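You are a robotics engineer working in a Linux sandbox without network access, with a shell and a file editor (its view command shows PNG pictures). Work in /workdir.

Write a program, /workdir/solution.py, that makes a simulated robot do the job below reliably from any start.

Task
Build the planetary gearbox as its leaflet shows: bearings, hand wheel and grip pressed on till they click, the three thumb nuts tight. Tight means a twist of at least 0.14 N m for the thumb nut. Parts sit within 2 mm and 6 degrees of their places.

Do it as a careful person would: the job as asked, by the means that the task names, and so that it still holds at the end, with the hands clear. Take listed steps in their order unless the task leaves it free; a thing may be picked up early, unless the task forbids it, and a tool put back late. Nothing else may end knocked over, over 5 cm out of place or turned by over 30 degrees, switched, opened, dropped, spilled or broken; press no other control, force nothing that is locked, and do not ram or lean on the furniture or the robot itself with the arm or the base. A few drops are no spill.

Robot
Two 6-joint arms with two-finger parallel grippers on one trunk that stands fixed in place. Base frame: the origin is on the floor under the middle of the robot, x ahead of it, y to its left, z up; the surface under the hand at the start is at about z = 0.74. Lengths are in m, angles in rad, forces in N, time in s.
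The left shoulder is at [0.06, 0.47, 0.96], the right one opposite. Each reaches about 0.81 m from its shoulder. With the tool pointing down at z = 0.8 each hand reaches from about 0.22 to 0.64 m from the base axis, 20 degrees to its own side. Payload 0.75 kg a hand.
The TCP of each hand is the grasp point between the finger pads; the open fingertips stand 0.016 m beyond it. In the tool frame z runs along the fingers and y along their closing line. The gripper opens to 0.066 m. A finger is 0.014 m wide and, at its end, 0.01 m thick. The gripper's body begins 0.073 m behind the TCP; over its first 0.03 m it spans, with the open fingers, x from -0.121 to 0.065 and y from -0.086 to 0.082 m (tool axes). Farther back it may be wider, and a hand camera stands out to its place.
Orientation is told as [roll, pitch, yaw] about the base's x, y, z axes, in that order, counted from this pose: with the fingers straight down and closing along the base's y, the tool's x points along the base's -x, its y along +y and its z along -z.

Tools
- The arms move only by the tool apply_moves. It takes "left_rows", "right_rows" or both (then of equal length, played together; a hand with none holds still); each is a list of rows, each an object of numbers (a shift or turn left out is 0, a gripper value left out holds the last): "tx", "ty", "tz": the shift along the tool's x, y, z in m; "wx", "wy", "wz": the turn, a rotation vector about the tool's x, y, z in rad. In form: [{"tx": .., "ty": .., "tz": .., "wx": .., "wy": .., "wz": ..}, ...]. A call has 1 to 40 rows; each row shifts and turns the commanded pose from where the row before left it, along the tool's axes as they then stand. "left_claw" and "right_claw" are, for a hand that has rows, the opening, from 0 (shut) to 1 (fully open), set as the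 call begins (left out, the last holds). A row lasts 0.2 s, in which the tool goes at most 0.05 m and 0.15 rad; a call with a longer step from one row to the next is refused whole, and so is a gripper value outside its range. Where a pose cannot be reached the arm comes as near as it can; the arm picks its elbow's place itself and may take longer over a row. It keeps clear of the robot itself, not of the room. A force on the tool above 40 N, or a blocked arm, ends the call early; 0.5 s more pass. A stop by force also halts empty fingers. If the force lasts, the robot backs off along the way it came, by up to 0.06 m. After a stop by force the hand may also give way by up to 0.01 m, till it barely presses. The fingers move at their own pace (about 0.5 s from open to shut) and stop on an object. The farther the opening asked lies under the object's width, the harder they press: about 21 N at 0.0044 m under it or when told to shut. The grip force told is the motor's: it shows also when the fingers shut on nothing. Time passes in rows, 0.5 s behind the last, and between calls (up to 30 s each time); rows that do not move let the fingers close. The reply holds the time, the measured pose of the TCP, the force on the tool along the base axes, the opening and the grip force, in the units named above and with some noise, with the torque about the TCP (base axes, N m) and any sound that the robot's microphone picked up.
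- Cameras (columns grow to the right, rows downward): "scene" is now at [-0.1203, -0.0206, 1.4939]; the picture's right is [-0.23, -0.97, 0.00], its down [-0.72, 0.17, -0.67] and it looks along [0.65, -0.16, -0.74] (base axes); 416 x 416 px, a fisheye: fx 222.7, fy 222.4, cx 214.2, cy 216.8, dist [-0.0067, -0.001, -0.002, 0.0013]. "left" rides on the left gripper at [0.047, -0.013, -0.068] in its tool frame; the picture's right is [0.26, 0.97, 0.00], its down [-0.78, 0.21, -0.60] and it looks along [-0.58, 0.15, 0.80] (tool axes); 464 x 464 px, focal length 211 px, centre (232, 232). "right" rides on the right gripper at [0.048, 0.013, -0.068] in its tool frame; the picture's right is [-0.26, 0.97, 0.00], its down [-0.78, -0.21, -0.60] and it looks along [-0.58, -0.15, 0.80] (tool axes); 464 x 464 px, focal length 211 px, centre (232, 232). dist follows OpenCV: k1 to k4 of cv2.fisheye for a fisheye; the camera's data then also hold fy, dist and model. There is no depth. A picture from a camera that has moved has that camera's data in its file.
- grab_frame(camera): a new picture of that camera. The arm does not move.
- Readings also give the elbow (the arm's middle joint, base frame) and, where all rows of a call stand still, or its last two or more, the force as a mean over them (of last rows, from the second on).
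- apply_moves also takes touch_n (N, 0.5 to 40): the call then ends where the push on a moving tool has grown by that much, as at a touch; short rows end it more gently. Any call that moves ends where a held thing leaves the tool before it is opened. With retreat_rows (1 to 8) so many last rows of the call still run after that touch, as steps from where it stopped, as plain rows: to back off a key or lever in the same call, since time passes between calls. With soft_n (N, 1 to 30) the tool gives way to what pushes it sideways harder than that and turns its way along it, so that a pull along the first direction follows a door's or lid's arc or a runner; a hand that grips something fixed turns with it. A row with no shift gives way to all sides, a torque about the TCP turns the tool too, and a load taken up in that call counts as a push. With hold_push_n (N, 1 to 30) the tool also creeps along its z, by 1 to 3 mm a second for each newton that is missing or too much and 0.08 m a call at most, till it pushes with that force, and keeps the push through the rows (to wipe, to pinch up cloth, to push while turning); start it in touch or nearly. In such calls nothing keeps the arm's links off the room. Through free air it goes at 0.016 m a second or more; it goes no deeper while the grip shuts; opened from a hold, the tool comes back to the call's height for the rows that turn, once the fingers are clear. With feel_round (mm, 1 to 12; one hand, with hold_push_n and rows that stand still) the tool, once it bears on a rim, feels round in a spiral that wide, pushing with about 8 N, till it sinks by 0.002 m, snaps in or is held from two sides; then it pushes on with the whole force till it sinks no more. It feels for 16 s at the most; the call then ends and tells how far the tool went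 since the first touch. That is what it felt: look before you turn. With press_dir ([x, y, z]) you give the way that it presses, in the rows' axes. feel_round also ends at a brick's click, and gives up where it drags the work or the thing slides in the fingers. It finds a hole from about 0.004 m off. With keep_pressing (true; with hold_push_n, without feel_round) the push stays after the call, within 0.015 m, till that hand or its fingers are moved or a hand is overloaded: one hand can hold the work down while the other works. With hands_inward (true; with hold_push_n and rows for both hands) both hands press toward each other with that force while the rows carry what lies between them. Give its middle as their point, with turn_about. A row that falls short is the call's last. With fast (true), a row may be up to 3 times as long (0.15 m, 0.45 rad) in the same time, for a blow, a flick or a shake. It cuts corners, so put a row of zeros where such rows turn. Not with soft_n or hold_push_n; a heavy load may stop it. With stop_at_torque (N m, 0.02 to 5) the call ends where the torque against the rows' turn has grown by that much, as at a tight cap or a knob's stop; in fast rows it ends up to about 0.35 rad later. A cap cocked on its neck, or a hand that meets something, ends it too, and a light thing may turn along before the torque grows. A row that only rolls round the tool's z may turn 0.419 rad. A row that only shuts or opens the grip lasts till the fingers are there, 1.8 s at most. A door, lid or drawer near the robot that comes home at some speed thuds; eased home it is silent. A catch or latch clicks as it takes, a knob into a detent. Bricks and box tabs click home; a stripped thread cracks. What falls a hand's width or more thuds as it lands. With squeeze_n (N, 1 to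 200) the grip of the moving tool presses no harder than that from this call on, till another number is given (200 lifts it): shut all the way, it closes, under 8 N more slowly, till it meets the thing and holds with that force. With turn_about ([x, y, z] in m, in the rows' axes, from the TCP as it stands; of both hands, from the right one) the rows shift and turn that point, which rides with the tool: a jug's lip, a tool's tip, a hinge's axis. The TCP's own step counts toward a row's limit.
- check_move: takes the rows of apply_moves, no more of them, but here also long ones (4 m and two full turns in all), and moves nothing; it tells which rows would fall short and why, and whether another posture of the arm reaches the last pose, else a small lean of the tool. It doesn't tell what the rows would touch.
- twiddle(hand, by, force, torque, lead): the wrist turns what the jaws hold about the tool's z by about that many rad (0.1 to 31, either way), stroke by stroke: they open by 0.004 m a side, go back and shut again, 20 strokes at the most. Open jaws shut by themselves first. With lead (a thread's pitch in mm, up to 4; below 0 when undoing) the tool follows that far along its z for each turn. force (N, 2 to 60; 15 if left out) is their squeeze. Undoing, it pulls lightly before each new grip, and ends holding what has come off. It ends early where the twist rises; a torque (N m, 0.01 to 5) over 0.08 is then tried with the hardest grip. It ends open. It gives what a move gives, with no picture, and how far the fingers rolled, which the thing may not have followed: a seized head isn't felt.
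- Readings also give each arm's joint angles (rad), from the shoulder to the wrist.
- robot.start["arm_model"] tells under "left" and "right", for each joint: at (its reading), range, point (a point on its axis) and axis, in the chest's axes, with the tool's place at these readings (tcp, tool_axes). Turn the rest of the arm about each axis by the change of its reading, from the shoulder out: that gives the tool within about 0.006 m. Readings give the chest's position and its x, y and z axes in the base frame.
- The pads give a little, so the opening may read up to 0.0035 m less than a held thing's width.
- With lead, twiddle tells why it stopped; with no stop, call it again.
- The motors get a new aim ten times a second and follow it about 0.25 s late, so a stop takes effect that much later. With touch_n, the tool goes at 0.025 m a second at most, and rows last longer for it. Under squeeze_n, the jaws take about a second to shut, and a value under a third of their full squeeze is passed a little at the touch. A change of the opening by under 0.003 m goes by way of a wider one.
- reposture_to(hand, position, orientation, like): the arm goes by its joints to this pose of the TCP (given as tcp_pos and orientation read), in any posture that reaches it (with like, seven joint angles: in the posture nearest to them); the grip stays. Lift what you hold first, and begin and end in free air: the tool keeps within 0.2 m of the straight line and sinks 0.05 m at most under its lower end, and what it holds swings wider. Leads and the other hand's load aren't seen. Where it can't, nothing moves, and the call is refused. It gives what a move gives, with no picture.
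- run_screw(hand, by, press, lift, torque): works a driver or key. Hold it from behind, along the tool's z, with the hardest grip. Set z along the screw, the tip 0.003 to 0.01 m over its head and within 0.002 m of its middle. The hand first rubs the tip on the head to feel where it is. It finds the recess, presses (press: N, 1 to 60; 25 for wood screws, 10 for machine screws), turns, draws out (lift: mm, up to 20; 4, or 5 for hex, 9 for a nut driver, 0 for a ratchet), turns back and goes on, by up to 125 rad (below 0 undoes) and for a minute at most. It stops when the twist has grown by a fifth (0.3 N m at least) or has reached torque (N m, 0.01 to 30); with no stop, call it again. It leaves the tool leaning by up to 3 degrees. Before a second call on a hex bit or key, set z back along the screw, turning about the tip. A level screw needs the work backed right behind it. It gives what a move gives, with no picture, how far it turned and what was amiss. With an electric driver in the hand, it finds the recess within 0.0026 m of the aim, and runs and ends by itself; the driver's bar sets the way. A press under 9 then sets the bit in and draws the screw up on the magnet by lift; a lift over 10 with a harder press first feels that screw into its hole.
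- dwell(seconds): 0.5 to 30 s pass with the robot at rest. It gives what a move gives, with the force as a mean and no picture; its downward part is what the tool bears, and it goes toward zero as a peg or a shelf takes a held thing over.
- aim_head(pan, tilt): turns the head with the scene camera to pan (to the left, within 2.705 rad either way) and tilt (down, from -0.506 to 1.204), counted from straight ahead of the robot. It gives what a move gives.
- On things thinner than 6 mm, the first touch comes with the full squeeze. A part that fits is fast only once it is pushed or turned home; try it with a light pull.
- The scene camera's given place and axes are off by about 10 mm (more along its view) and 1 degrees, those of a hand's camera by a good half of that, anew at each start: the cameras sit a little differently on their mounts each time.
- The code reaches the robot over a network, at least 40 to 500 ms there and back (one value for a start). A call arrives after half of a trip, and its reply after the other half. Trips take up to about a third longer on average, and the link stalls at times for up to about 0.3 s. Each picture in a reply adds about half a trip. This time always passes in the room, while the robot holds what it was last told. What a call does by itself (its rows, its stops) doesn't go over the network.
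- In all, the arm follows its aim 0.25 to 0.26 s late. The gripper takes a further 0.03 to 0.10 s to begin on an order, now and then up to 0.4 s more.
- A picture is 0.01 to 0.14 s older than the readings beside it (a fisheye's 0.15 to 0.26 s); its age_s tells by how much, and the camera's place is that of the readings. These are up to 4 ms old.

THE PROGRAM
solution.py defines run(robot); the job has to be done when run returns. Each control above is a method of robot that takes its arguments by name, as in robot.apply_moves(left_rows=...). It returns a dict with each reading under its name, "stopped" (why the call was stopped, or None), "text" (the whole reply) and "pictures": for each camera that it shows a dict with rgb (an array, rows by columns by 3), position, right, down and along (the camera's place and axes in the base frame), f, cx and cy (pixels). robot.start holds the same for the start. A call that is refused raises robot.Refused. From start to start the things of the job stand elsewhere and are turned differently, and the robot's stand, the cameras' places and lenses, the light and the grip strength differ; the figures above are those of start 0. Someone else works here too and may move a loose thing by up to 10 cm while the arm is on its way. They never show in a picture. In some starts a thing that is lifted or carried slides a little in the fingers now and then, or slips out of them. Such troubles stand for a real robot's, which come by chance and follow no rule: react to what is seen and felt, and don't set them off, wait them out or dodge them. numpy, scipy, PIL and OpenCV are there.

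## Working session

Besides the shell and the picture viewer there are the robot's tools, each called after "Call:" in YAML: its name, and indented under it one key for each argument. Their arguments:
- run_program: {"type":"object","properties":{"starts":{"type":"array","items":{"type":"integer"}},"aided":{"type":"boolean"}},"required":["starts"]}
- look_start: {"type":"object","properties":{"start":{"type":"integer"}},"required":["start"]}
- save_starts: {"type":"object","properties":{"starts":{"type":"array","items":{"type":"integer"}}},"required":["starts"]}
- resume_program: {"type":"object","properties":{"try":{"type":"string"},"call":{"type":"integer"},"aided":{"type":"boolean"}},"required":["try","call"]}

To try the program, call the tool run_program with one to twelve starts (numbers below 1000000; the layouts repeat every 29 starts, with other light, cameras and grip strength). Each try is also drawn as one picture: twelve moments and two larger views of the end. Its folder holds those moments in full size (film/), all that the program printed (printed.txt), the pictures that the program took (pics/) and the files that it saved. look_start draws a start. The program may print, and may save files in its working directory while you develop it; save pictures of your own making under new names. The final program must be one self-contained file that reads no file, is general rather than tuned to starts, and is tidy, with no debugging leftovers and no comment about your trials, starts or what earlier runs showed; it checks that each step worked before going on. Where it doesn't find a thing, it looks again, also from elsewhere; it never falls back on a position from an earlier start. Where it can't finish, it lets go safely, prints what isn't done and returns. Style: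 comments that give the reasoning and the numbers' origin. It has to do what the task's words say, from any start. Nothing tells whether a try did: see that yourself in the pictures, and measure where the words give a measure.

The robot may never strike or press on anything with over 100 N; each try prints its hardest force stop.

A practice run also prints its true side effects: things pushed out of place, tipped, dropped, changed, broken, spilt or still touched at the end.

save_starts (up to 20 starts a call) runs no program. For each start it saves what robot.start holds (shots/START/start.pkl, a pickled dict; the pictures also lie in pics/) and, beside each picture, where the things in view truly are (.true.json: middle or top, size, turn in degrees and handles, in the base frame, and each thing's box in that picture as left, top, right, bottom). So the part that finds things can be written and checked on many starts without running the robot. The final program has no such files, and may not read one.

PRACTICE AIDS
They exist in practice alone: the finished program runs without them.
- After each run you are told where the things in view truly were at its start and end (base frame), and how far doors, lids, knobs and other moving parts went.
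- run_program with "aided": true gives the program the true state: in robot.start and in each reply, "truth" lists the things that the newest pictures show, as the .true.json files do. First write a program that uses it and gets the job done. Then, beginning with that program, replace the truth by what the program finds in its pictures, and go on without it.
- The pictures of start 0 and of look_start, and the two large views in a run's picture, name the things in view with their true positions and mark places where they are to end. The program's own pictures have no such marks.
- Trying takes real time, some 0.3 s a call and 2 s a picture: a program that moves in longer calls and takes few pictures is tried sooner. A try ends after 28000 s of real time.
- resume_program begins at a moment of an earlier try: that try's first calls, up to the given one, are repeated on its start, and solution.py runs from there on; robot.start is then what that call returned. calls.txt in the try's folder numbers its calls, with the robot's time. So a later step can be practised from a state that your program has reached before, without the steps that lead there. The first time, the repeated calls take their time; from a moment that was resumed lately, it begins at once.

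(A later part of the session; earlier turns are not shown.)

```bash
cd /workdir && cat src/h_job.py
```

```text
# ---------------------------------------------------------------- the job

TRAVEL = 0.90  # what hangs from the hand at this height clears the gearbox
HOVER = 8 * MM
TIGHT = 0.2  # N m: the 0.14 that the task asks for, and a margin for the joints' friction in the reading


class GiveUp(Exception):
    """The job cannot go on."""


class Job:
    def __init__(self, robot):
        self.link, self.bench = Link(robot), Bench()
        self.arms = [Arm(self.link, side) for side in ("left", "right")]
        self.arm = self.held = None  # the arm at work, and its part with the pose in the tool's frame

    # ------------------------------------------------------------ looking round

    def park(self, arm):
        """Out to the arm's own side, clear of the other arm and of the mat."""
        point = np.array([0.32, -0.44 * arm.sense, 1.0])
        arm.travel(hand_pose(point, heading(point - arm.shoulder), 0.3), 0.95, FULL_OPENING)

    def use(self, arm):
        if self.arm not in (None, arm):
            self.park(self.arm)
        self.arm = arm

    def tour(self, arm, poses):
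        """A shot (arm, picture, joint readings, opening) from each pose."""
        self.use(arm)
        arm.travel(poses[0], TRAVEL, FULL_OPENING)
        shots = []
        for X in poses:
            arm.move([X, X])
            shots.append((arm, arm.snap(), arm.joints, arm.width))
        return shots

    def overview(self, arm, lap):
        """Shots of an arm's half of the table; later laps look from nearer and from other sides."""
        ys = {"left": (0.44, 0.18), "right": (-0.34, -0.08)}[arm.side]
        aims = [(0.35, ys[0]), (0.55, ys[0]), (0.55, ys[1]), (0.35, ys[1])]
        if lap:
            ys = np.linspace(ys[0], 0.05, 4)
            aims = [(x, y) for x, way in ((0.31, 1), (0.46, -1), (0.61, 1)) for y in ys[::way]]
        views = [(np.r_[aim, MAT], 0.24 if lap else 0.28, (0, 0.5, -0.5)[lap % 3]) for aim in aims]
        if self.bench.mat is None:  # with the wall's place unknown, the hand keeps square to it
            return self.tour(arm, [arm.view(point, distance) for point, distance, _ in views])
        return self.tour(arm, [self.viewpoint(arm, *view) for view in views])

    def search(self, lap):
        self.bench.mirages = []
        for arm in sorted(self.arms, key=lambda arm: arm is not self.arm):
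            for _, *shot in self.overview(arm, lap):
                note(arm.picture(*shot), self.bench)

    def take_bearings(self):
        """Measure the cameras' mounts and the joints' errors, and find the base, the mat and the parts."""
        bench, mounts = self.bench, [arm.mount for arm in self.arms]
        self.park(self.arms[1])
        for lap in range(3):
            overview, fingers = [], []
            for arm, mount in zip(self.arms, mounts):
                shots = self.overview(arm, lap)
                fit = sight_fingers(np.mean([rgb for _, rgb, *_ in shots], 0), mount, arm.width)
                arm.offsets, arm.sag, arm.mount = np.zeros(6), np.zeros(2), inv(fit.pose) @ mount
                overview, fingers = overview + shots, fingers + [(mount, fit)]
            base = shift(*max((spot_base(arm.picture(*shot)) for arm, *shot in overview), key=lambda spot: spot[0])[1], MAT)
            shots = []
            for arm in self.arms[::-1]:  # views that differ in every joint: distance, swing, pitch and roll
                views = [arm.view(base[:3, 3] + UP * 0.02, *view) for view in (
                    (0.2, 0, 0, -1.1), (0.17, -0.5, 0.3, -0.5), (0.24, 0, 0.5, 0), (0.17, 0, 0, 0),
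                    (0.22, 0.5, 0.3, 0.5), (0.18, 0, 0, 1.1), (0.26, 0.3, 0.15, -0.3), (0.2, -0.3, 0.1, 0.6))]
                shots += self.tour(arm, [raised(X, max(0.0, 0.86 - X[2, 3])) for X in views])
            bench.base = measure_arms(self.arms, shots, fingers, base)
            if bench.base is not None:
                bench.lay_out(find_mat([[shot for shot in overview + shots[::3] if shot[0] is arm] for arm in self.arms],
                                       bench.base))
                for arm, *shot in shots[2::4] + overview:
                    note(arm.picture(*shot), bench)
                return
        raise GiveUp("the base was not found")

    def viewpoint(self, arm, point, distance, swing=0.0, pitch=0.0):
        """A view of a point that keeps the hand clear, if need be with less swing and more pitch."""
        views = []
        for share, more in ((1, 0), (1, 0.2), (0, 0), (0, 0.2), (1, 0.4), (0, 0.4), (0, 0.6)):
            X = arm.view(point, distance, swing * share, pitch + more)
            while self.bench.room(X, FULL_OPENING) < 12 * MM:
                X = raised(X, 0.01)
            views.append((max(0, self.bench.trespass(X)) + (not arm.reaches(X, 0.2)), X))
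            if views[-1][0] == 0:
                break
        return min(views, key=lambda view: view[0])[1]

    def find(self, seat):
        """A loose part for a seat, as a close picture has just shown it. A doubtful one has to wait till the table
        has been searched for a better."""
        bench, kind, fitter = self.bench, seat.kind, self.fitter(seat)
        for lap, enough in enumerate((1.3, 1.1, 0.95)):
            if lap:
                self.search(lap)
            for _ in range(6):
                parts = [part for part in bench.loose if part.kind is kind]
                if not parts:
                    break
                part = max(parts, key=lambda part: min(part.score, 0.8) - 0.05 * tilt(part.pose)
                           - 0.15 * np.linalg.norm(part.middle - fitter.shoulder))
                arm = fitter if needed_pitch(fitter, part.middle) < 0.5 else min(
                    self.arms, key=lambda arm: np.linalg.norm(part.middle - arm.shoulder))
                self.use(arm)
                arm.travel(self.viewpoint(arm, part.middle, 0.17, (0, 0.4, -0.4)[lap]), TRAVEL, FULL_OPENING)
                picture, aim = arm.look(), part.middle
                note(picture, bench)
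                near = [part for part in bench.loose if part.kind is kind and np.linalg.norm(part.middle - aim) < 0.03]
                for part in sorted(near, key=lambda part: np.linalg.norm(part.middle - aim)):
                    fit = locate(picture, part, bench)
                    if fit.share > 0.35 and fit.share + part.score > enough:
                        part.pose, part.score = bench.grounded(kind, fit.pose, picture), 1.0
                        return part
                    bench.discard(part)
        raise GiveUp(f"no {kind.name} was found")

    def fitter(self, seat):
        """The arm that has to lean the least at a seat."""
        return min(self.arms, key=lambda arm: needed_pitch(arm, carry(self.bench.place(seat), UP * 0.02)))

    def see_held(self, picture, first=False):
        """Find how the part sits in the fingers. The pads fix it across, but it may slide and pivot on them. After
        the first sight, a poor one changes nothing, and one that agrees with it is averaged in."""
        arm, held, kind = self.arm, self.held, self.held.kind
        if not -5 * MM < arm.width - span(kind, held.pose) < 4 * MM:
            raise Mishap(f"the fingers' opening does not fit the {kind.name}")
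        pad, guess = arm.tool @ shift(*PAD), arm.tool @ held.pose
        trust = weights_in(pad, guess, 0.015, 0.04, 0.02 if kind is CARRIER else 0.1, 2 * MM, 0.4 * MM, 2 * MM)
        pivots = [pad @ turn(1, angle) @ inv(pad) @ guess for angle in np.arange(-4, 5) * 0.08]
        slides = picture.search(kind.shape, pivots, lattice(6 * MM, 1 * MM, pad[:3, ::2].T), 3)
        fit = max([picture.fit(kind.shape, guess, trust, (4, 3, 2, 2))]
                  + [picture.fit(kind.shape, X, trust, (3, 2, 2)) for X in slides],
                  key=lambda fit: fit.support * (1 - 0.2 * min(1, np.linalg.norm(gap(fit.pose, guess)[:3]) / 0.2)))
        if first and fit.share < 0.3:
            raise Mishap(f"the {kind.name} does not show between the fingers")
        if kind.radius < 0.015:  # the plane between the pads tells a small part's distance better than its size does
            across, middle = pad[:3, 1], Part(kind, fit.pose).middle
            fit.pose = slid(fit.pose, picture.camera[:3, 3], middle, across, across @ pad[:3, 3], 0.8)
        change = gap(fit.pose, guess)
        if first or fit.share > 0.7 * held.score:
            agrees = not first and np.linalg.norm(change[:3]) < 0.05 and np.linalg.norm(change[3:]) < 1.5 * MM
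            held.pose = inv(arm.tool) @ nudge(guess, change * (0.4 if agrees else 1))
            held.score = max(fit.share, held.score * (not first))
        return fit

    def see_base(self, picture):
        """Follow the base. The pose is kept as this arm sees it here, with what error its calibration has left."""
        bench, start = self.bench, level(self.bench.base, MAT)
        others = [(self.held.kind.shape, self.arm.tool @ self.held.pose)] if self.held else []
        trust = weights(0.002, 0.002, 0.03, 3 * MM, 3 * MM, 0.4 * MM)
        fit = picture.fit(bench.gearbox, start, trust, (8, 6, 4, 3, 2, 2), others)
        for reach, spin in ((0.015, 0.3), (0.11, 1.05)):  # it has been dragged, or moved by someone
            if fit.share < 0.45:
                for X in picture.search(bench.gearbox, [start], lattice(reach, reach / 30, LEVEL), 2, others):
                    spun = [X @ turn(2, angle) for angle in np.arange(-spin, spin, 0.03)]
                    X, = picture.search(bench.gearbox, spun, lattice(3 * MM, 1.5 * MM, LEVEL), 1, others)
                    fit = max(fit, picture.fit(bench.gearbox, X, trust, (4, 3, 2, 2), others), key=lambda fit: fit.support)
        if fit.share < 0.35:
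            raise Mishap("the base does not show where it was")
        bench.base = level(fit.pose, fit.pose[2, 3])
        return fit

    def observe(self, seat=None):
        """Bring the held part and the base up to date; also the grip's seat, since the wheel is free to turn."""
        picture = self.arm.look()
        if self.held:
            self.see_held(picture)
        self.see_base(picture)
        if seat and seat.kind is GRIP:
            fit = self.sight(picture, self.bench.fitted[-1])
            if fit.share > 0.45:
                seat.pose = shift(*carry(inv(self.bench.base) @ fit.pose, np.r_[CRANK, 10] * MM))
        return picture

    # ------------------------------------------------------------ taking and setting down

    def plan(self, part, seat):
        """The arm, tool pose and opening to take a part with: straight for its seat if that can be done, else for
        setting it down upright within the reach of the arm that works at the seat."""
        bench, kind, best = self.bench, part.kind, (np.inf,)
        spots, sequels = bench.spots(kind, self.fitter(seat)), {}
        for cramped in (False, True):
            for pitch in sorted(PITCHES[12:15:2].tolist() + PITCHES[1::2].tolist() + [0.85], key=abs):
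                if best[0] < 1.5 * cramped + 0.5 * abs(pitch) + 0.3:
                    break
                for arm in self.arms:
                    for cost, X, opening in bench.grasps(arm, part, pitch, cramped)[:8]:
                        in_hand, cost = gripped(part, X), cost + 1.5 * cramped + 0.1 * (arm is not self.arm)
                        if cost > best[0]:
                            break
                        key = arm, *np.round(np.r_[in_hand[:3, 2] * 10, in_hand[:2, 3] * 50]), kind is WHEEL and cost
                        if key not in sequels:
                            sequels[key] = bench.placing(arm, seat, in_hand)[0]
                            if sequels[key] == np.inf and cost + 1 < best[0]:
                                sequels[key] = 1 + bench.setting(arm, kind, in_hand, spots)[0]
                        best = min(best, (cost + sequels[key], arm, X, opening), key=lambda way: way[0])
        if best[0] == np.inf:
            bench.discard(part)
            raise Mishap(f"no hand can get at this {kind.name}")
        return best[1:]

    def grasp(self, part, arm, X, opening):
        """Take a part with the tool at X, which follows the part as closer pictures correct its pose."""
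        kind, handle, least = part.kind, carry(inv(part.pose) @ X, PAD), X[2, 3] - 2.5 * MM
        self.use(arm)
        arm.travel(raised(X, 0.046), TRAVEL, opening)
        part.score = 0.6  # should the grasp fail, another part is tried first
        for attempt in range(4):
            before = part.pose
            self.see_loose(arm.look(), part)
            X = follow_part(part, before, handle) @ X
            X[2, 3] = max(X[2, 3], least)
            if attempt and np.hypot(*(X - arm.tool)[:2, 3]) < 1.5 * MM:
                break
            arm.arrive(raised(X, 0.022), 1 * MM, 2)
        self.bench.spurned.append(X)
        if arm.lower(X[2, 3]) > 4 * MM:
            raise Mishap(f"the fingers did not get down beside the {kind.name}")
        arm.grip(0, 3)
        self.held = Part(kind, gripped(part, arm.tool))
        if arm.rise(0.04)["stopped"]:
            raise Mishap(f"the {kind.name} did not come up")
        self.see_held(arm.look(), first=True)
        self.held.pose = righted(kind, self.held.pose)
        self.bench.loose.remove(part)
        self.bench.spurned.pop()

    def see_loose(self, picture, part):
        kind, sway = part.kind, 0.01 if upright(part.pose) else 0.05
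        others = self.bench.things(part.middle, 0.06, part)
        trust = weights(sway, sway, 0.05, 4 * MM, 4 * MM, 1.5 * MM + kind.perch / 2)
        fit = max((picture.fit(kind.shape, X, trust, (4, 3, 2, 2), others, part.pose)
                   for X in picture.search(kind.shape, [part.pose], lattice(10 * MM, 0.7 * MM, LEVEL), 3, others)),
                  key=lambda fit: fit.support)
        if fit.share < 0.35:
            raise Mishap(f"the {kind.name} is no longer where it was")
        part.pose = self.bench.grounded(kind, fit.pose, picture)
        return fit

    def let_go(self):
        """Open the fingers well clear of the part, and lift them off it."""
        self.arm.grip(self.arm.width + SLACK + 1.5 * MM, 3)
        self.held = None
        self.arm.rise(0.04)

    def set_down(self, seat):
        arm, held = self.arm, self.held
        X = self.bench.setting(arm, held.kind, held.pose, self.bench.spots(held.kind, self.fitter(seat)))[1]
        if X is None:
            raise GiveUp(f"there is no place to set the {held.kind.name} down")
        arm.travel(raised(X, 0.03), TRAVEL)
        self.see_held(arm.look())
        arm.lower(arm.tool[2, 3] - lowest(held.kind, arm.tool @ held.pose) + MAT + 0.5 * MM)
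        self.bench.loose.append(Part(held.kind, arm.tool @ held.pose, 1.0, 1.0))
        self.let_go()

    def fetch(self, seat):
        """Get a part into a hand that can take it to its seat; returns the tool's pose there."""
        for _ in range(5):
            part = self.find(seat)
            self.grasp(part, *self.plan(part, seat))
            cost, X = self.bench.placing(self.arm, seat, self.held.pose)
            if cost < np.inf:
                return X
            self.set_down(seat)
        raise Mishap(f"the {seat.kind.name} could not be brought into a hold that suits its seat")

    # ------------------------------------------------------------ fitting

    def aligned(self, seat, X, twist=0.0):
        """The tool pose near X at which the held part is in its seat. A tilt under 2 degrees is within both the
        picture's error and the play on a post, and is left alone."""
        have, want = X @ self.held.pose, self.bench.place(seat)
        slant = np.cross(have[:3, 2], UP)
        spin = wrap(heading(want[:, 0]) - heading(have[:, 0]), seat.kind.period) if seat.kind.period else twist
        turned = nudge(have, np.r_[slant * (np.linalg.norm(slant) > 0.035) + UP * spin, want[:3, 3] - have[:3, 3]])
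        return turned @ inv(self.held.pose)

    def offset(self, seat):
        """Where the held part is, counted from its seat."""
        return (self.arm.tool @ self.held.pose - self.bench.place(seat))[:3, 3]

    def line_up(self, seat, X):
        """Hover over the seat until the picture shows the part above it. The way down drifts outward by some
        0.6 mm, so the hand starts a little inward."""
        inward = np.r_[polar(0.4 * MM, heading(self.arm.shoulder - X[:3, 3])), 0]
        for tolerance in (0.8 * MM, 1 * MM, 1.3 * MM, 2.5 * MM):
            self.arm.arrive(shift(*inward) @ raised(X, seat.entry + HOVER))
            self.observe(seat)
            X = self.aligned(seat, X)
            if lean(X) > seat.steepest + 0.1:
                raise Mishap(f"the {seat.kind.name} has turned in the fingers")
            askew = np.linalg.norm(gap(X, self.arm.tool)[:3])
            if np.hypot(*(self.offset(seat) - inward)[:2]) < tolerance and askew < 0.035 + 5 * tolerance:
                return X
        raise Mishap(f"the {seat.kind.name} could not be lined up")

    def descend(self, seat, height, stride=6 * MM):
        """Command the held part down to that height over its seat."""
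        self.arm.sink(self.arm.tool[2, 3] - self.offset(seat)[2] + height, stride)

    def bear(self, seat, height):
        """Command the held part 6 mm past that height, and once more if friction has kept it from getting there."""
        self.descend(seat, height - 6 * MM, 3 * MM)
        if self.offset(seat)[2] > height + 1.5 * MM:
            self.descend(seat, height - 4 * MM, 3 * MM)

    def passes(self, seat, height, pin):
        """Take the held part through a gate at that height: it has passed if it follows the hand 3.5 mm down. If it
        does not, feel for the pin, or turn it to and fro till the teeth or the square's corners mesh."""
        arm = self.arm
        self.bear(seat, height)
        if self.offset(seat)[2] > height - 3.5 * MM and pin:
            arm.press(8, (0.0,) * 3, feel_round=3)
            arm.restart()
        elif self.offset(seat)[2] > height - 3.5 * MM:
            n = max(3, int(seat.twist / 0.1))
            arm.press(4, np.repeat([0, 1, -1, -1, 1, 0], n) * seat.twist / n, self.bench.place(seat)[:3, 3])
        self.observe()
        offset = self.offset(seat)
        return offset[2] < height - 3.5 * MM and np.hypot(*offset[:2]) < 6 * MM and tilt(arm.tool @ self.held.pose) < 0.25

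    def mount(self, seat, X):
        """Bring the held part onto its pin and let it go there."""
        arm = self.arm
        arm.travel(raised(X, seat.entry + HOVER + 0.024), max(TRAVEL, X[2, 3] + seat.entry + 0.02))
        for attempt in range(5):
            self.observe(seat)
            X = self.line_up(seat, self.aligned(seat, X, 0.3 * seat.twist * attempt * (-1) ** attempt))
            if seat.kind is NUT:
                return self.start_nut(seat)
            if all(self.passes(seat, *gate) for gate in seat.gates):
                self.descend(seat, seat.release)
                if seat.kind in (WHEEL, GRIP):
                    arm.press(18)
                return self.let_go()
            arm.rise(seat.entry + 0.02 - self.offset(seat)[2])
            arm.sync()
        raise Mishap(f"the {seat.kind.name} would not go on")

    def start_nut(self, seat):
        """Set the held nut on its post's tip, and turn it onto the thread about the post's axis."""
        self.bear(seat, seat.entry)
        self.probe("set")
        self.arm.press(4, (0.0,) * 2 + (0.13,) * (15 if lean(self.arm.tool) < 0.05 else 6), self.bench.place(seat)[:3, 3])
        self.arm.restart()
        self.probe("started")
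        self.let_go()

    def sight(self, picture, seat):
        """Fit a part that sits on a seat's pin. The height at which it belongs is given the benefit of a doubt."""
        bench, kind, X = self.bench, seat.kind, self.bench.place(seat)
        others = [(bench.gearbox, bench.base)] * (seat not in bench.fitted)
        others += [(self.held.kind.shape, self.arm.tool @ self.held.pose)] if self.held else []
        poses = [X @ turn(2, spin) for spin in (np.arange(72) * np.pi / 36 if kind is WHEEL else [0])]
        heights = np.outer(np.arange(-2 * MM, seat.entry + 4 * MM, 0.5 * MM), UP)
        play = 1 * MM if kind in (RING, GRIP) else 0.5 * MM
        trust = weights(0.03, 0.03, 0.05, play, play, 3 * MM)
        starts = picture.search(kind.shape, poses, heights, 4, others) + picture.search(kind.shape, poses, STILL, 1, others)
        return max((picture.fit(kind.shape, Y, trust, (3, 2, 2), others) for Y in starts),
                   key=lambda fit: fit.support + 0.25 * abs(fit.support) * ((fit.pose - X)[2, 3] < 3 * MM))

    def inspect(self, seat, least=0.35):
        """The part that sits on a seat's pin, seen at 30 degrees from the vertical so that its height shows, and if
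        need be from other sides; None if none shows."""
        point = carry(self.bench.place(seat), UP * seat.kind.height)
        self.use(self.arm if needed_pitch(self.arm, point) < 0.55 else self.fitter(seat))
        fits = []
        for swing in (0, 0.7, -0.7):
            self.arm.travel(self.viewpoint(self.arm, point, 0.14, swing, 0.35), TRAVEL - 0.03, FULL_OPENING)
            fit = self.sight(self.observe(), seat)
            if np.hypot(*(fit.pose - self.bench.place(seat))[:2, 3]) < 3 * MM:
                fits.append((fit.share, inv(self.bench.base) @ fit.pose))
                if fit.share > 0.55:
                    break
        share, pose = max(fits, key=lambda fit: fit[0], default=(0, None))
        return Part(seat.kind, self.bench.base @ pose, share) if share > least else None

    def stance(self, part, point, pad, opening, steepest=0.5):
        """The arm and tool pose that bring a pad point to a point on the gearbox, clear of all else."""
        self.bench.loose.append(Part(part.kind, part.pose))
        ways = [(self.bench.cost(arm, raised(X, 6 * MM), opening) + 0.3 * (arm is not self.arm)
                 + 0.02 * np.linalg.norm(gap(X, arm.tool)[:3]) + 3 * pitch * (part.kind is NUT), arm, X)
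                for arm in self.arms for least in [needed_pitch(arm, point)]
                for pitch in np.arange(0, min(steepest, least + 0.12), 0.05) for yaw in YAWS[::2]
                for X in [hand_pose(point, yaw, pitch) @ shift(*-pad(pitch))]]
        self.bench.loose.pop()
        cost, arm, X = min(ways, key=lambda way: way[0])
        if cost == np.inf:
            raise Mishap(f"no hand can get at the {part.kind.name}")
        return arm, X

    def approach(self, seat, arm, X, height, opening):
        """Hover that high over a tool pose on the gearbox; returns the pose as the base then shows."""
        self.use(arm)
        arm.travel(raised(X, height + 0.022 + max(0.0, MAT + 0.075 - X[2, 3])), MAT + 0.115, opening)
        before = self.bench.place(seat)
        self.observe()
        X = shift(*(self.bench.place(seat) - before)[:3, 3]) @ X
        arm.arrive(raised(X, height), 0.8 * MM, 3, 0.02)
        return X

    def tamp(self, seat, part, force):
        """Press a part home with the fingertips, which straddle its pin. Returns how high over its seat it then is,
        as they feel it."""
        kind = part.kind
        top = carry(part.pose, UP * kind.height)
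        if kind is RING:  # on the side that stands highest
            top = max(carry(part.pose, np.c_[polar(0.063, YAWS), np.full(36, kind.height)]), key=lambda point: point[2])
        arm, X = self.stance(part, top, lambda pitch: np.array([4 + 8 * pitch, 0, 16]) * MM, kind.straddle)
        wide = kind.straddle + 10 * MM * (kind.straddle > 0)
        X = self.approach(seat, arm, X, 8 * MM, wide)
        arm.grip(kind.straddle, 2)
        arm.sink(X[2, 3] + 2 * MM)
        arm.press(force, (0.0,) * 10)
        felt = (arm.tool - X)[2, 3] + top[2] - kind.height - self.bench.place(seat)[2, 3]
        arm.grip(wide, 1)
        arm.rise(0.05)
        arm.sync()
        return felt

    def tighten(self, seat, part):
        return True

    def finish(self, seat, clicks):
        """See to it that a part on its pin is home: low enough, and clicked if it should. False if it is not on.
        Where the pictures leave a doubt, the height is felt."""
        felt = np.inf
        for force in (10, 16, 22, None):
            part, place = self.inspect(seat), self.bench.place(seat)
            if seat.kind is NUT:
                return part is not None and self.tighten(seat, part)
            seen = part is not None and (part.pose - place)[2, 3] < 3 * MM and tilt(part.pose) < 0.09
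            if felt < -4 * MM and not seen:
                return False
            if part is not None and seat.kind is WHEEL:
                seat.pose = level(inv(self.bench.base) @ part.pose, seat.pose[2, 3])
            if (seen or abs(felt) < 2 * MM) and (self.link.clicks > clicks or not seat.click or not force):
                return True
            if force:
                felt = self.tamp(seat, part or Part(seat.kind, place), force if seat.click else force / 2)
        raise Mishap(f"the {seat.kind.name} does not go home")

    def recover(self, seat):
        """Get the hand free and empty. True if it still had its part and has set it down."""
        arm = self.arm
        arm.restart()
        if self.held and arm.width > 0.5 * min(self.held.kind.width, self.held.kind.height):
            arm.rise(0.05)
            arm.sync()
            try:
                self.set_down(seat)
                return True
            except Mishap as mishap:
                print(mishap)
        self.let_go()
        arm.sync()
        return False

    def build(self, seat):
        """Fit one part. One that has got away from the fingers may have fallen onto its pin."""
        clicks, placed, astray = self.link.clicks, False, False
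        if seat.kind is GRIP:
            seat.pose = shift(*carry(self.bench.fitted[-1].pose, np.r_[CRANK, 10] * MM))
        for _ in range(8):
            try:
                if not placed and not (astray and self.inspect(seat, 0.55)):
                    astray = False
                    X = self.fetch(seat)
                    astray = True
                    self.mount(seat, X)
                placed = True
                if self.finish(seat, clicks):
                    return self.bench.add(seat)
                placed = astray = False
            except Mishap as mishap:
                print(mishap)
                astray &= not self.recover(seat)
        raise GiveUp(f"the {seat.kind.name} could not be fitted")


def follow_part(part, before, handle):
    """The level motion of a part's handle since it was thought to be at that pose."""
    a, b = (carry(X, handle) for X in (before, part.pose))
    axis = 0 if part.kind is CARRIER else 2
    turned = wrap(heading(part.pose[:, axis]) - heading(before[:, axis])) if axis == 0 or lying(before) else 0
    return shift(*b) @ turn(2, turned) @ shift(*-a)


def run(robot):
    job, seats = Job(robot), leaflet()
    try:
        job.take_bearings()
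        for seat in seats:
            job.build(seat)
    except (GiveUp, Mishap, robot.Refused) as trouble:
        print(f"Stopped: {trouble}. Not fitted:", ", ".join(seat.kind.name for seat in seats[len(job.bench.fitted):]))
    job.park(job.arm)
```

```bash
cd /workdir && cat src/a_geom.py src/b_arm.py
```

```text
import cv2
import numpy as np
from scipy.optimize import least_squares
from scipy.spatial.transform import Rotation

MM = 0.001
UP = np.array([0.0, 0.0, 1.0])


# ---------------------------------------------------------------- poses (4 x 4 matrices)

def shift(x=0.0, y=0.0, z=0.0):
    X = np.eye(4)
    X[:3, 3] = x, y, z
    return X


def turn(axis, angle):
    """A turn about the x, y or z axis (0, 1, 2)."""
    X = np.eye(4)
    i, j = (axis + 1) % 3, (axis + 2) % 3
    X[i, i] = X[j, j] = np.cos(angle)
    X[j, i] = np.sin(angle)
    X[i, j] = -X[j, i]
    return X


def inv(X):
    Y = np.eye(4)
    Y[:3, :3] = X[:3, :3].T
    Y[:3, 3] = -X[:3, :3].T @ X[:3, 3]
    return Y


def carry(X, points):
    return points @ X[:3, :3].T + X[:3, 3]


def nudge(X, step):
    """X turned about its own origin by the rotation vector step[:3] and shifted by step[3:]."""
    Y = X.copy()
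    Y[:3, :3] = cv2.Rodrigues(np.array(step[:3], float))[0] @ X[:3, :3]
    Y[:3, 3] += step[3:]
    return Y


def gap(A, B):
    """The step with which nudge takes B to A."""
    R = A[:3, :3] @ B[:3, :3].T
    axis = (R - R.T)[[2, 0, 1], [1, 2, 0]] / 2
    angle = np.arctan2(np.linalg.norm(axis), (np.trace(R) - 1) / 2)
    return np.concatenate([axis / np.sinc(min(angle, 3.14) / np.pi), A[:3, 3] - B[:3, 3]])


def raised(X, height):
    return shift(z=height) @ X


def slid(X, eye, point, normal, height, share):
    """X moved along the eye's ray to a point, by a share of the way that brings the point into a plane."""
    ray = point - eye
    return shift(*ray * share * (height - point @ normal) / (ray @ normal)) @ X


def wrap(angle, period=2 * np.pi):
    return (angle + period / 2) % period - period / 2


def heading(vector):
    return np.arctan2(vector[1], vector[0])


def polar(radius, angle):
    return np.stack([radius * np.cos(angle), radius * np.sin(angle)], -1)


def tilt(X):
    return np.arccos(np.clip(X[2, 2], -1, 1))


def weights(*sigmas):
    """The information matrix of independent errors of these sizes."""
    return np.diag(1 / np.square(sigmas))


def weights_in(frame, X, *sigmas):
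    """The same for a nudge of X, where the errors are turns about and shifts along the axes of frame."""
    A = np.eye(6)
    A[3:, :3] = np.cross(np.eye(3), (frame - X)[:3, 3]).T
    A = np.kron(np.eye(2), frame[:3, :3].T) @ A
    return A.T @ weights(*sigmas) @ A


DOWN = turn(1, np.pi)  # the tool at roll = pitch = yaw = 0


# ---------------------------------------------------------------- kinematics
# Link lengths and joint ranges as robot.start["arm_model"] gives them, without its idle third joint.

UPPER_ARM, FOREARM, WRIST_TO_TCP = np.array([0.06, 0.0, 0.3]), 0.3, 0.1997
JOINT_LOW = np.array([-3.05, -1.81, 0.04, -3.05, -1.83, -3.05])
JOINT_HIGH = np.array([3.05, 1.22, 3.10, 3.05, 2.19, 3.05])


class Chain:
    """The geometry of one arm: waist, shoulder, elbow and a ball wrist."""

    def __init__(self, side):
        self.sense = {"left": -1, "right": 1}[side]
        self.shoulder = np.array([0.06, -0.47 * self.sense, 0.96])

    def frames(self, q):
        """The poses of the elbow, the wrist and the tool."""
        elbow = shift(*self.shoulder) @ turn(2, self.sense * q[0]) @ turn(1, q[1]) @ shift(*UPPER_ARM)
        wrist = elbow @ turn(1, q[2]) @ shift(z=FOREARM)
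        hand = turn(2, self.sense * q[3]) @ turn(1, q[4]) @ turn(2, self.sense * q[5])
        return elbow, wrist, wrist @ hand @ shift(z=WRIST_TO_TCP)

    def forward(self, q):
        return self.frames(q)[2]

    def inverse(self, X, least=0.0):
        """The elbow-up joint angles for a tool pose; one beyond reach gives the elbow its least bend."""
        wrist = X[:3, 3] - X[:3, 2] * WRIST_TO_TCP - self.shoulder
        upper, offset = np.linalg.norm(UPPER_ARM), np.arctan2(UPPER_ARM[0], UPPER_ARM[2])
        bend = np.arccos(np.clip((wrist @ wrist - upper ** 2 - FOREARM ** 2) / (2 * upper * FOREARM), -1, np.cos(least)))
        lean = (np.arctan2(np.hypot(*wrist[:2]), wrist[2])
                - np.arctan2(FOREARM * np.sin(bend), upper + FOREARM * np.cos(bend)))
        M = (turn(2, heading(wrist)) @ turn(1, lean + bend)).T @ X
        return np.array([self.sense * heading(wrist), lean - offset, bend + offset,
                         self.sense * heading(M[:2, 2]), np.arccos(np.clip(M[2, 2], -1, 1)),
                         self.sense * np.arctan2(M[2, 1], -M[2, 0])])

    def load(self, q):
        """The levers (m) with which the arm's own weight bears on the shoulder and on the elbow."""
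        elbow, wrist, tool = (np.hypot(*(X[:2, 3] - self.shoulder[:2])) for X in self.frames(q))
        hand = 0.6 * wrist + 0.4 * tool
        return 0.5 * (elbow + hand), hand - elbow


# ---------------------------------------------------------------- the arms

FULL_OPENING = 0.066
SIGHT = np.array([0.0, -0.41, 0.912])  # a camera's ray to the middle of what its fingers leave free
ROW_SHIFT, ROW_TURN, ROWS = 0.045, 0.135, 40  # a tenth under the robot's limits for a row; rows in a call


def reading(reply, side):
    X = np.eye(4)
    X[:3, :3] = Rotation.from_euler("xyz", reply[side + "_orientation"]).as_matrix()
    X[:3, 3] = reply[side + "_tcp_pos"]
    return X @ DOWN


def camera_pose(data):
    X = np.eye(4)
    X[:3, :3] = Rotation.from_matrix(np.c_[data["right"], data["down"], data["along"]]).as_matrix()
    X[:3, 3] = data["position"]
    return X


class Mishap(Exception):
    """Something did not go as planned; the step is begun again from a fresh look."""


class Link:
    """The robot, with its newest readings at hand."""

    def __init__(self, robot):
        self.robot, self.reply, self.clicks = robot, robot.start, 0

    def call(self, name, **arguments):
        reply = getattr(self.robot, name)(**arguments)
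        if "left_tcp_pos" in reply:
            self.reply = reply
        heard = [line for line in reply["text"].splitlines() if line.startswith("heard")]
        self.clicks += any("snap" in line or "click" in line for line in heard)
        return reply


class Arm(Chain):
    """One arm. Poses handed to it are true ones; its encoders read each joint off by a constant and a sag."""

    def __init__(self, link, side):
        super().__init__(side)
        self.link, self.side = link, side
        self.offsets, self.sag = np.zeros(6), np.zeros(2)
        self.mount = inv(reading(link.reply, side)) @ camera_pose(link.reply["pictures"][side])
        self.trend = np.zeros(6)  # the way that each joint last moved
        self.restart()

    @property
    def joints(self):
        return self.inverse(reading(self.link.reply, self.side))

    @property
    def tool(self):
        return self.actual(self.joints)

    @property
    def width(self):
        return self.link.reply[self.side + "_grip_width"]

    def error(self, q):
        return self.offsets + np.r_[0, self.sag * self.load(q), 0, 0, 0]

    def actual(self, q):
        return self.forward(q + self.error(q))

    def aim(self, X):
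        q = self.inverse(X, 0.18)
        return q - self.error(q - self.offsets)

    def reaches(self, X, margin=0.25):
        """The margin is the elbow's least bend: a nearly stretched arm cannot correct its reach."""
        if np.linalg.norm(X[:3, 3] - X[:3, 2] * WRIST_TO_TCP - self.shoulder) > 0.606:
            return False
        q = self.inverse(X) - self.offsets
        return q[2] > 0.2 + margin and q[4] > 0.25 and (q > JOINT_LOW + 0.08).all() and (q < JOINT_HIGH - 0.08).all()

    def works(self, X):
        """Whether the hand can come down to X from above."""
        return self.reaches(X) and self.reaches(raised(X, 0.06), 0.2)

    def drag(self, q):
        """How far the command leads the joints while they move as they last did (measured in free moves)."""
        lever = self.load(q)[0] - 0.3
        friction = np.array([3.5, 17 + 35 * lever, 9, 4, 6, 5]) * self.trend
        return (friction + [0, -8 - 45 * lever, 0, 0, 0, 0]) * 0.001 + self.lag

    def rows(self, path, pace=1.0):
        """Rows that take the joints through these angles; one that turns back first crosses its friction."""
        rows = []
        for q in path:
            before, self.trend = self.trend, np.clip(self.trend + (q - self.goal) / 0.002, -1, 1)
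            if np.abs(self.trend - before)[:3].max() > 0.9:
                rows += self.steps(self.goal + self.drag(self.goal), 1.0)
            rows += self.steps(q + self.drag(q), pace)
            self.goal = q
        return rows

    def steps(self, q, pace):
        """Rows that take the command to these angles, straight in the joints."""
        start, n, excess = self.inverse(self.command), 0, 2
        while excess > 1:
            n = max(n + 1, int(n * excess))
            poses = [self.command] + [self.forward(start + (q - start) * (k + 1) / n) for k in range(n)]
            steps = np.array([gap(inv(A) @ B, np.eye(4)) for A, B in zip(poses, poses[1:])])
            excess = np.max(np.linalg.norm(steps.reshape(-1, 2, 3), axis=2) / [ROW_TURN, ROW_SHIFT]) / pace
        self.command = poses[-1]
        return [dict(zip(("wx", "wy", "wz", "tx", "ty", "tz"), map(float, step))) for step in steps]

    def restart(self):
        self.goal, self.command = self.joints, reading(self.link.reply, self.side)
        self.lag, self.short, self.landings = np.zeros(6), np.zeros(6), 0

    def play(self, rows, opening=None, **options):
        if opening is not None:
            options[self.side + "_claw"] = float(np.clip(opening / FULL_OPENING, 0, 1))
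        for first in range(0, len(rows), ROWS):
            reply = self.link.call("apply_moves", **{self.side + "_rows": rows[first:first + ROWS]}, **options)
            if reply["stopped"]:
                break
        if reply["stopped"]:
            self.restart()
        elif "hold_push_n" in options:  # the command has crept along the push and is left level with the tool
            way = reading(reply, self.side)[:3, :3] @ options["press_dir"]
            now = reading(reply, self.side)
            self.command = shift(*way * (way @ (now - self.command)[:3, 3])) @ self.command
            goal = self.forward(self.goal)
            self.goal = self.inverse(shift(*way * (way @ (now - goal)[:3, 3])) @ goal)
        return reply

    def follow(self, poses, pace=1.0, **options):
        return self.play(self.rows([self.aim(X) for X in poses], pace), **options)

    def move(self, poses, **options):
        """Follow poses on which nothing should stop the hand."""
        stopped = self.follow(poses, **options)["stopped"]
        if stopped:
            raise Mishap(f"the {self.side} arm was stopped: {stopped}")

    def grip(self, opening, rows=1, **options):
        return self.play([{"tx": 0.0}] * rows, opening, **options)

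    def sync(self):
        """Make the command known again; only in free air."""
        q = self.goal + self.drag(self.goal)
        self.command, self.landings = self.forward(q), 0
        self.link.call("reposture_to", hand=self.side, position=self.command[:3, 3].tolist(),
                       orientation=Rotation.from_matrix((self.command @ DOWN)[:3, :3]).as_euler("xyz").tolist(),
                       like=np.insert(q, 2, 0).tolist())

    def snap(self):
        return self.link.call("grab_frame", camera=self.side)["pictures"][self.side]["rgb"]

    def picture(self, rgb, q, width):
        return Picture(rgb, self.actual(q) @ self.mount, finger_mask(self.mount, width))

    def look(self):
        return self.picture(self.snap(), self.joints, self.width)

    def view(self, point, distance, swing=0.0, pitch=0.0, roll=0.0):
        """The steepest tool pose, from that pitch on, whose camera has the point at that distance."""
        for pitch in np.arange(pitch, 1.1, 0.05):
            X = hand_pose(point, heading(point - self.shoulder) + swing, pitch) @ turn(2, roll)
            X = shift(*(point - carry(X @ self.mount, SIGHT * distance))) @ X
            if self.reaches(X, 0.35):
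                break
        return X

    def rise(self, height, pace=1.0, **options):
        start = self.tool
        n = int(np.ceil(height / 0.02))
        return self.follow([raised(start, height * (k + 1) / n) for k in range(n)], pace, **options)

    def travel(self, X, height, opening=None):
        """Rise to the travel height, cross over and come down to X."""
        start = self.actual(self.goal)
        up = [raised(start, rise) for rise in np.arange(0.03, height - start[2, 3] + 0.029, 0.03)]
        a, b = self.aim(([start] + up)[-1]), self.aim(raised(X, max(0.0, height - X[2, 3])))
        n = int(np.abs(b - a).max() / 0.4) + 1
        across = [self.actual(a + (b - a) * (k + 1) / n) for k in range(n)]
        self.move(up + [raised(Y, max(0.0, height - Y[2, 3])) for Y in across])
        self.sync()
        down = [raised(X, rise) for rise in np.arange(0, height - X[2, 3], 0.04)[::-1]]
        if down or opening is not None:
            self.move(down or [X], opening=opening)

    def arrive(self, X, tolerance=0.65 * MM, tries=4, rise=0.024):
        """Come down to X until it is met sideways.

        Friction leaves each joint short of its aim, by much the same whenever it comes the same way. So the
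        hand always comes from above, with the joints that a descent hardly moves coming from one side, and
        the mean of what was missing is added to the next try's aim."""
        goal = self.aim(X)
        above, aside = self.aim(raised(X, rise)) - goal, np.array([0.008, 0, -0.008, 0.015, 0, 0.015])
        for _ in range(tries):
            path = [goal + above * (1 - t) + aside * max(0, 1 - 1.5 * t) for t in np.arange(7) / 6]
            self.lag = self.lag + self.short / min(self.landings + 0.25, 3) * bool(self.landings)
            self.move([self.actual(q) for q in path])
            self.short, self.landings = goal - self.joints, self.landings + 1
            miss = gap(X, self.tool)
            if np.hypot(*miss[3:5]) < tolerance and np.linalg.norm(miss[:3]) < 0.015 and -0.007 < miss[5] < 0.004:
                break

    def sink(self, height, stride=6 * MM):
        """Command one move straight down to that height. The arm is soft: it presses with about 1 N for each mm
        that it is held short."""
        way, start = self.tool[2, 3] - height, self.actual(self.goal)
        n = int(np.ceil(way / stride))
        if n > 0:
            self.follow([raised(start, -way * (k + 1) / n) for k in range(n)])
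        return self.tool[2, 3] - height

    def lower(self, height):
        """Go on down to that height, making up once for what friction holds back."""
        if self.sink(height) > 1 * MM:
            self.sink(height)
        return self.tool[2, 3] - height

    def press(self, force, turns=(0.0,) * 5, about=None, **options):
        """Push straight down with that force, and meanwhile turn, row by row, about the vertical through a point."""
        start = self.tool
        way = (inv(self.forward(self.aim(start))) @ self.forward(self.aim(raised(start, -0.01))))[:3, 3] / 0.01
        if about is not None:
            options["turn_about"] = carry(inv(start), about).tolist()
        rows = [dict(zip(("wx", "wy", "wz"), map(float, -start[2, :3] * angle))) for angle in turns]
        return self.play(rows, hold_push_n=force, press_dir=(way / np.linalg.norm(way)).tolist(), **options)

    def roll(self, angle, stride=0.4, **options):
        """Turn the wrist alone; like the turns of a press, clockwise from above."""
        n = int(abs(angle) / stride) + 1
        self.command, self.goal = self.command @ turn(2, angle), self.goal + np.eye(6)[5] * self.sense * angle
        return self.play([{"wz": float(angle / n)}] * n, **options)


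def hand_pose(point, yaw, pitch=0.0):
    """The tool at a point, closing level; it looks out along yaw and leans back from it by pitch."""
    return shift(*point) @ turn(2, yaw) @ turn(1, -pitch) @ DOWN
```

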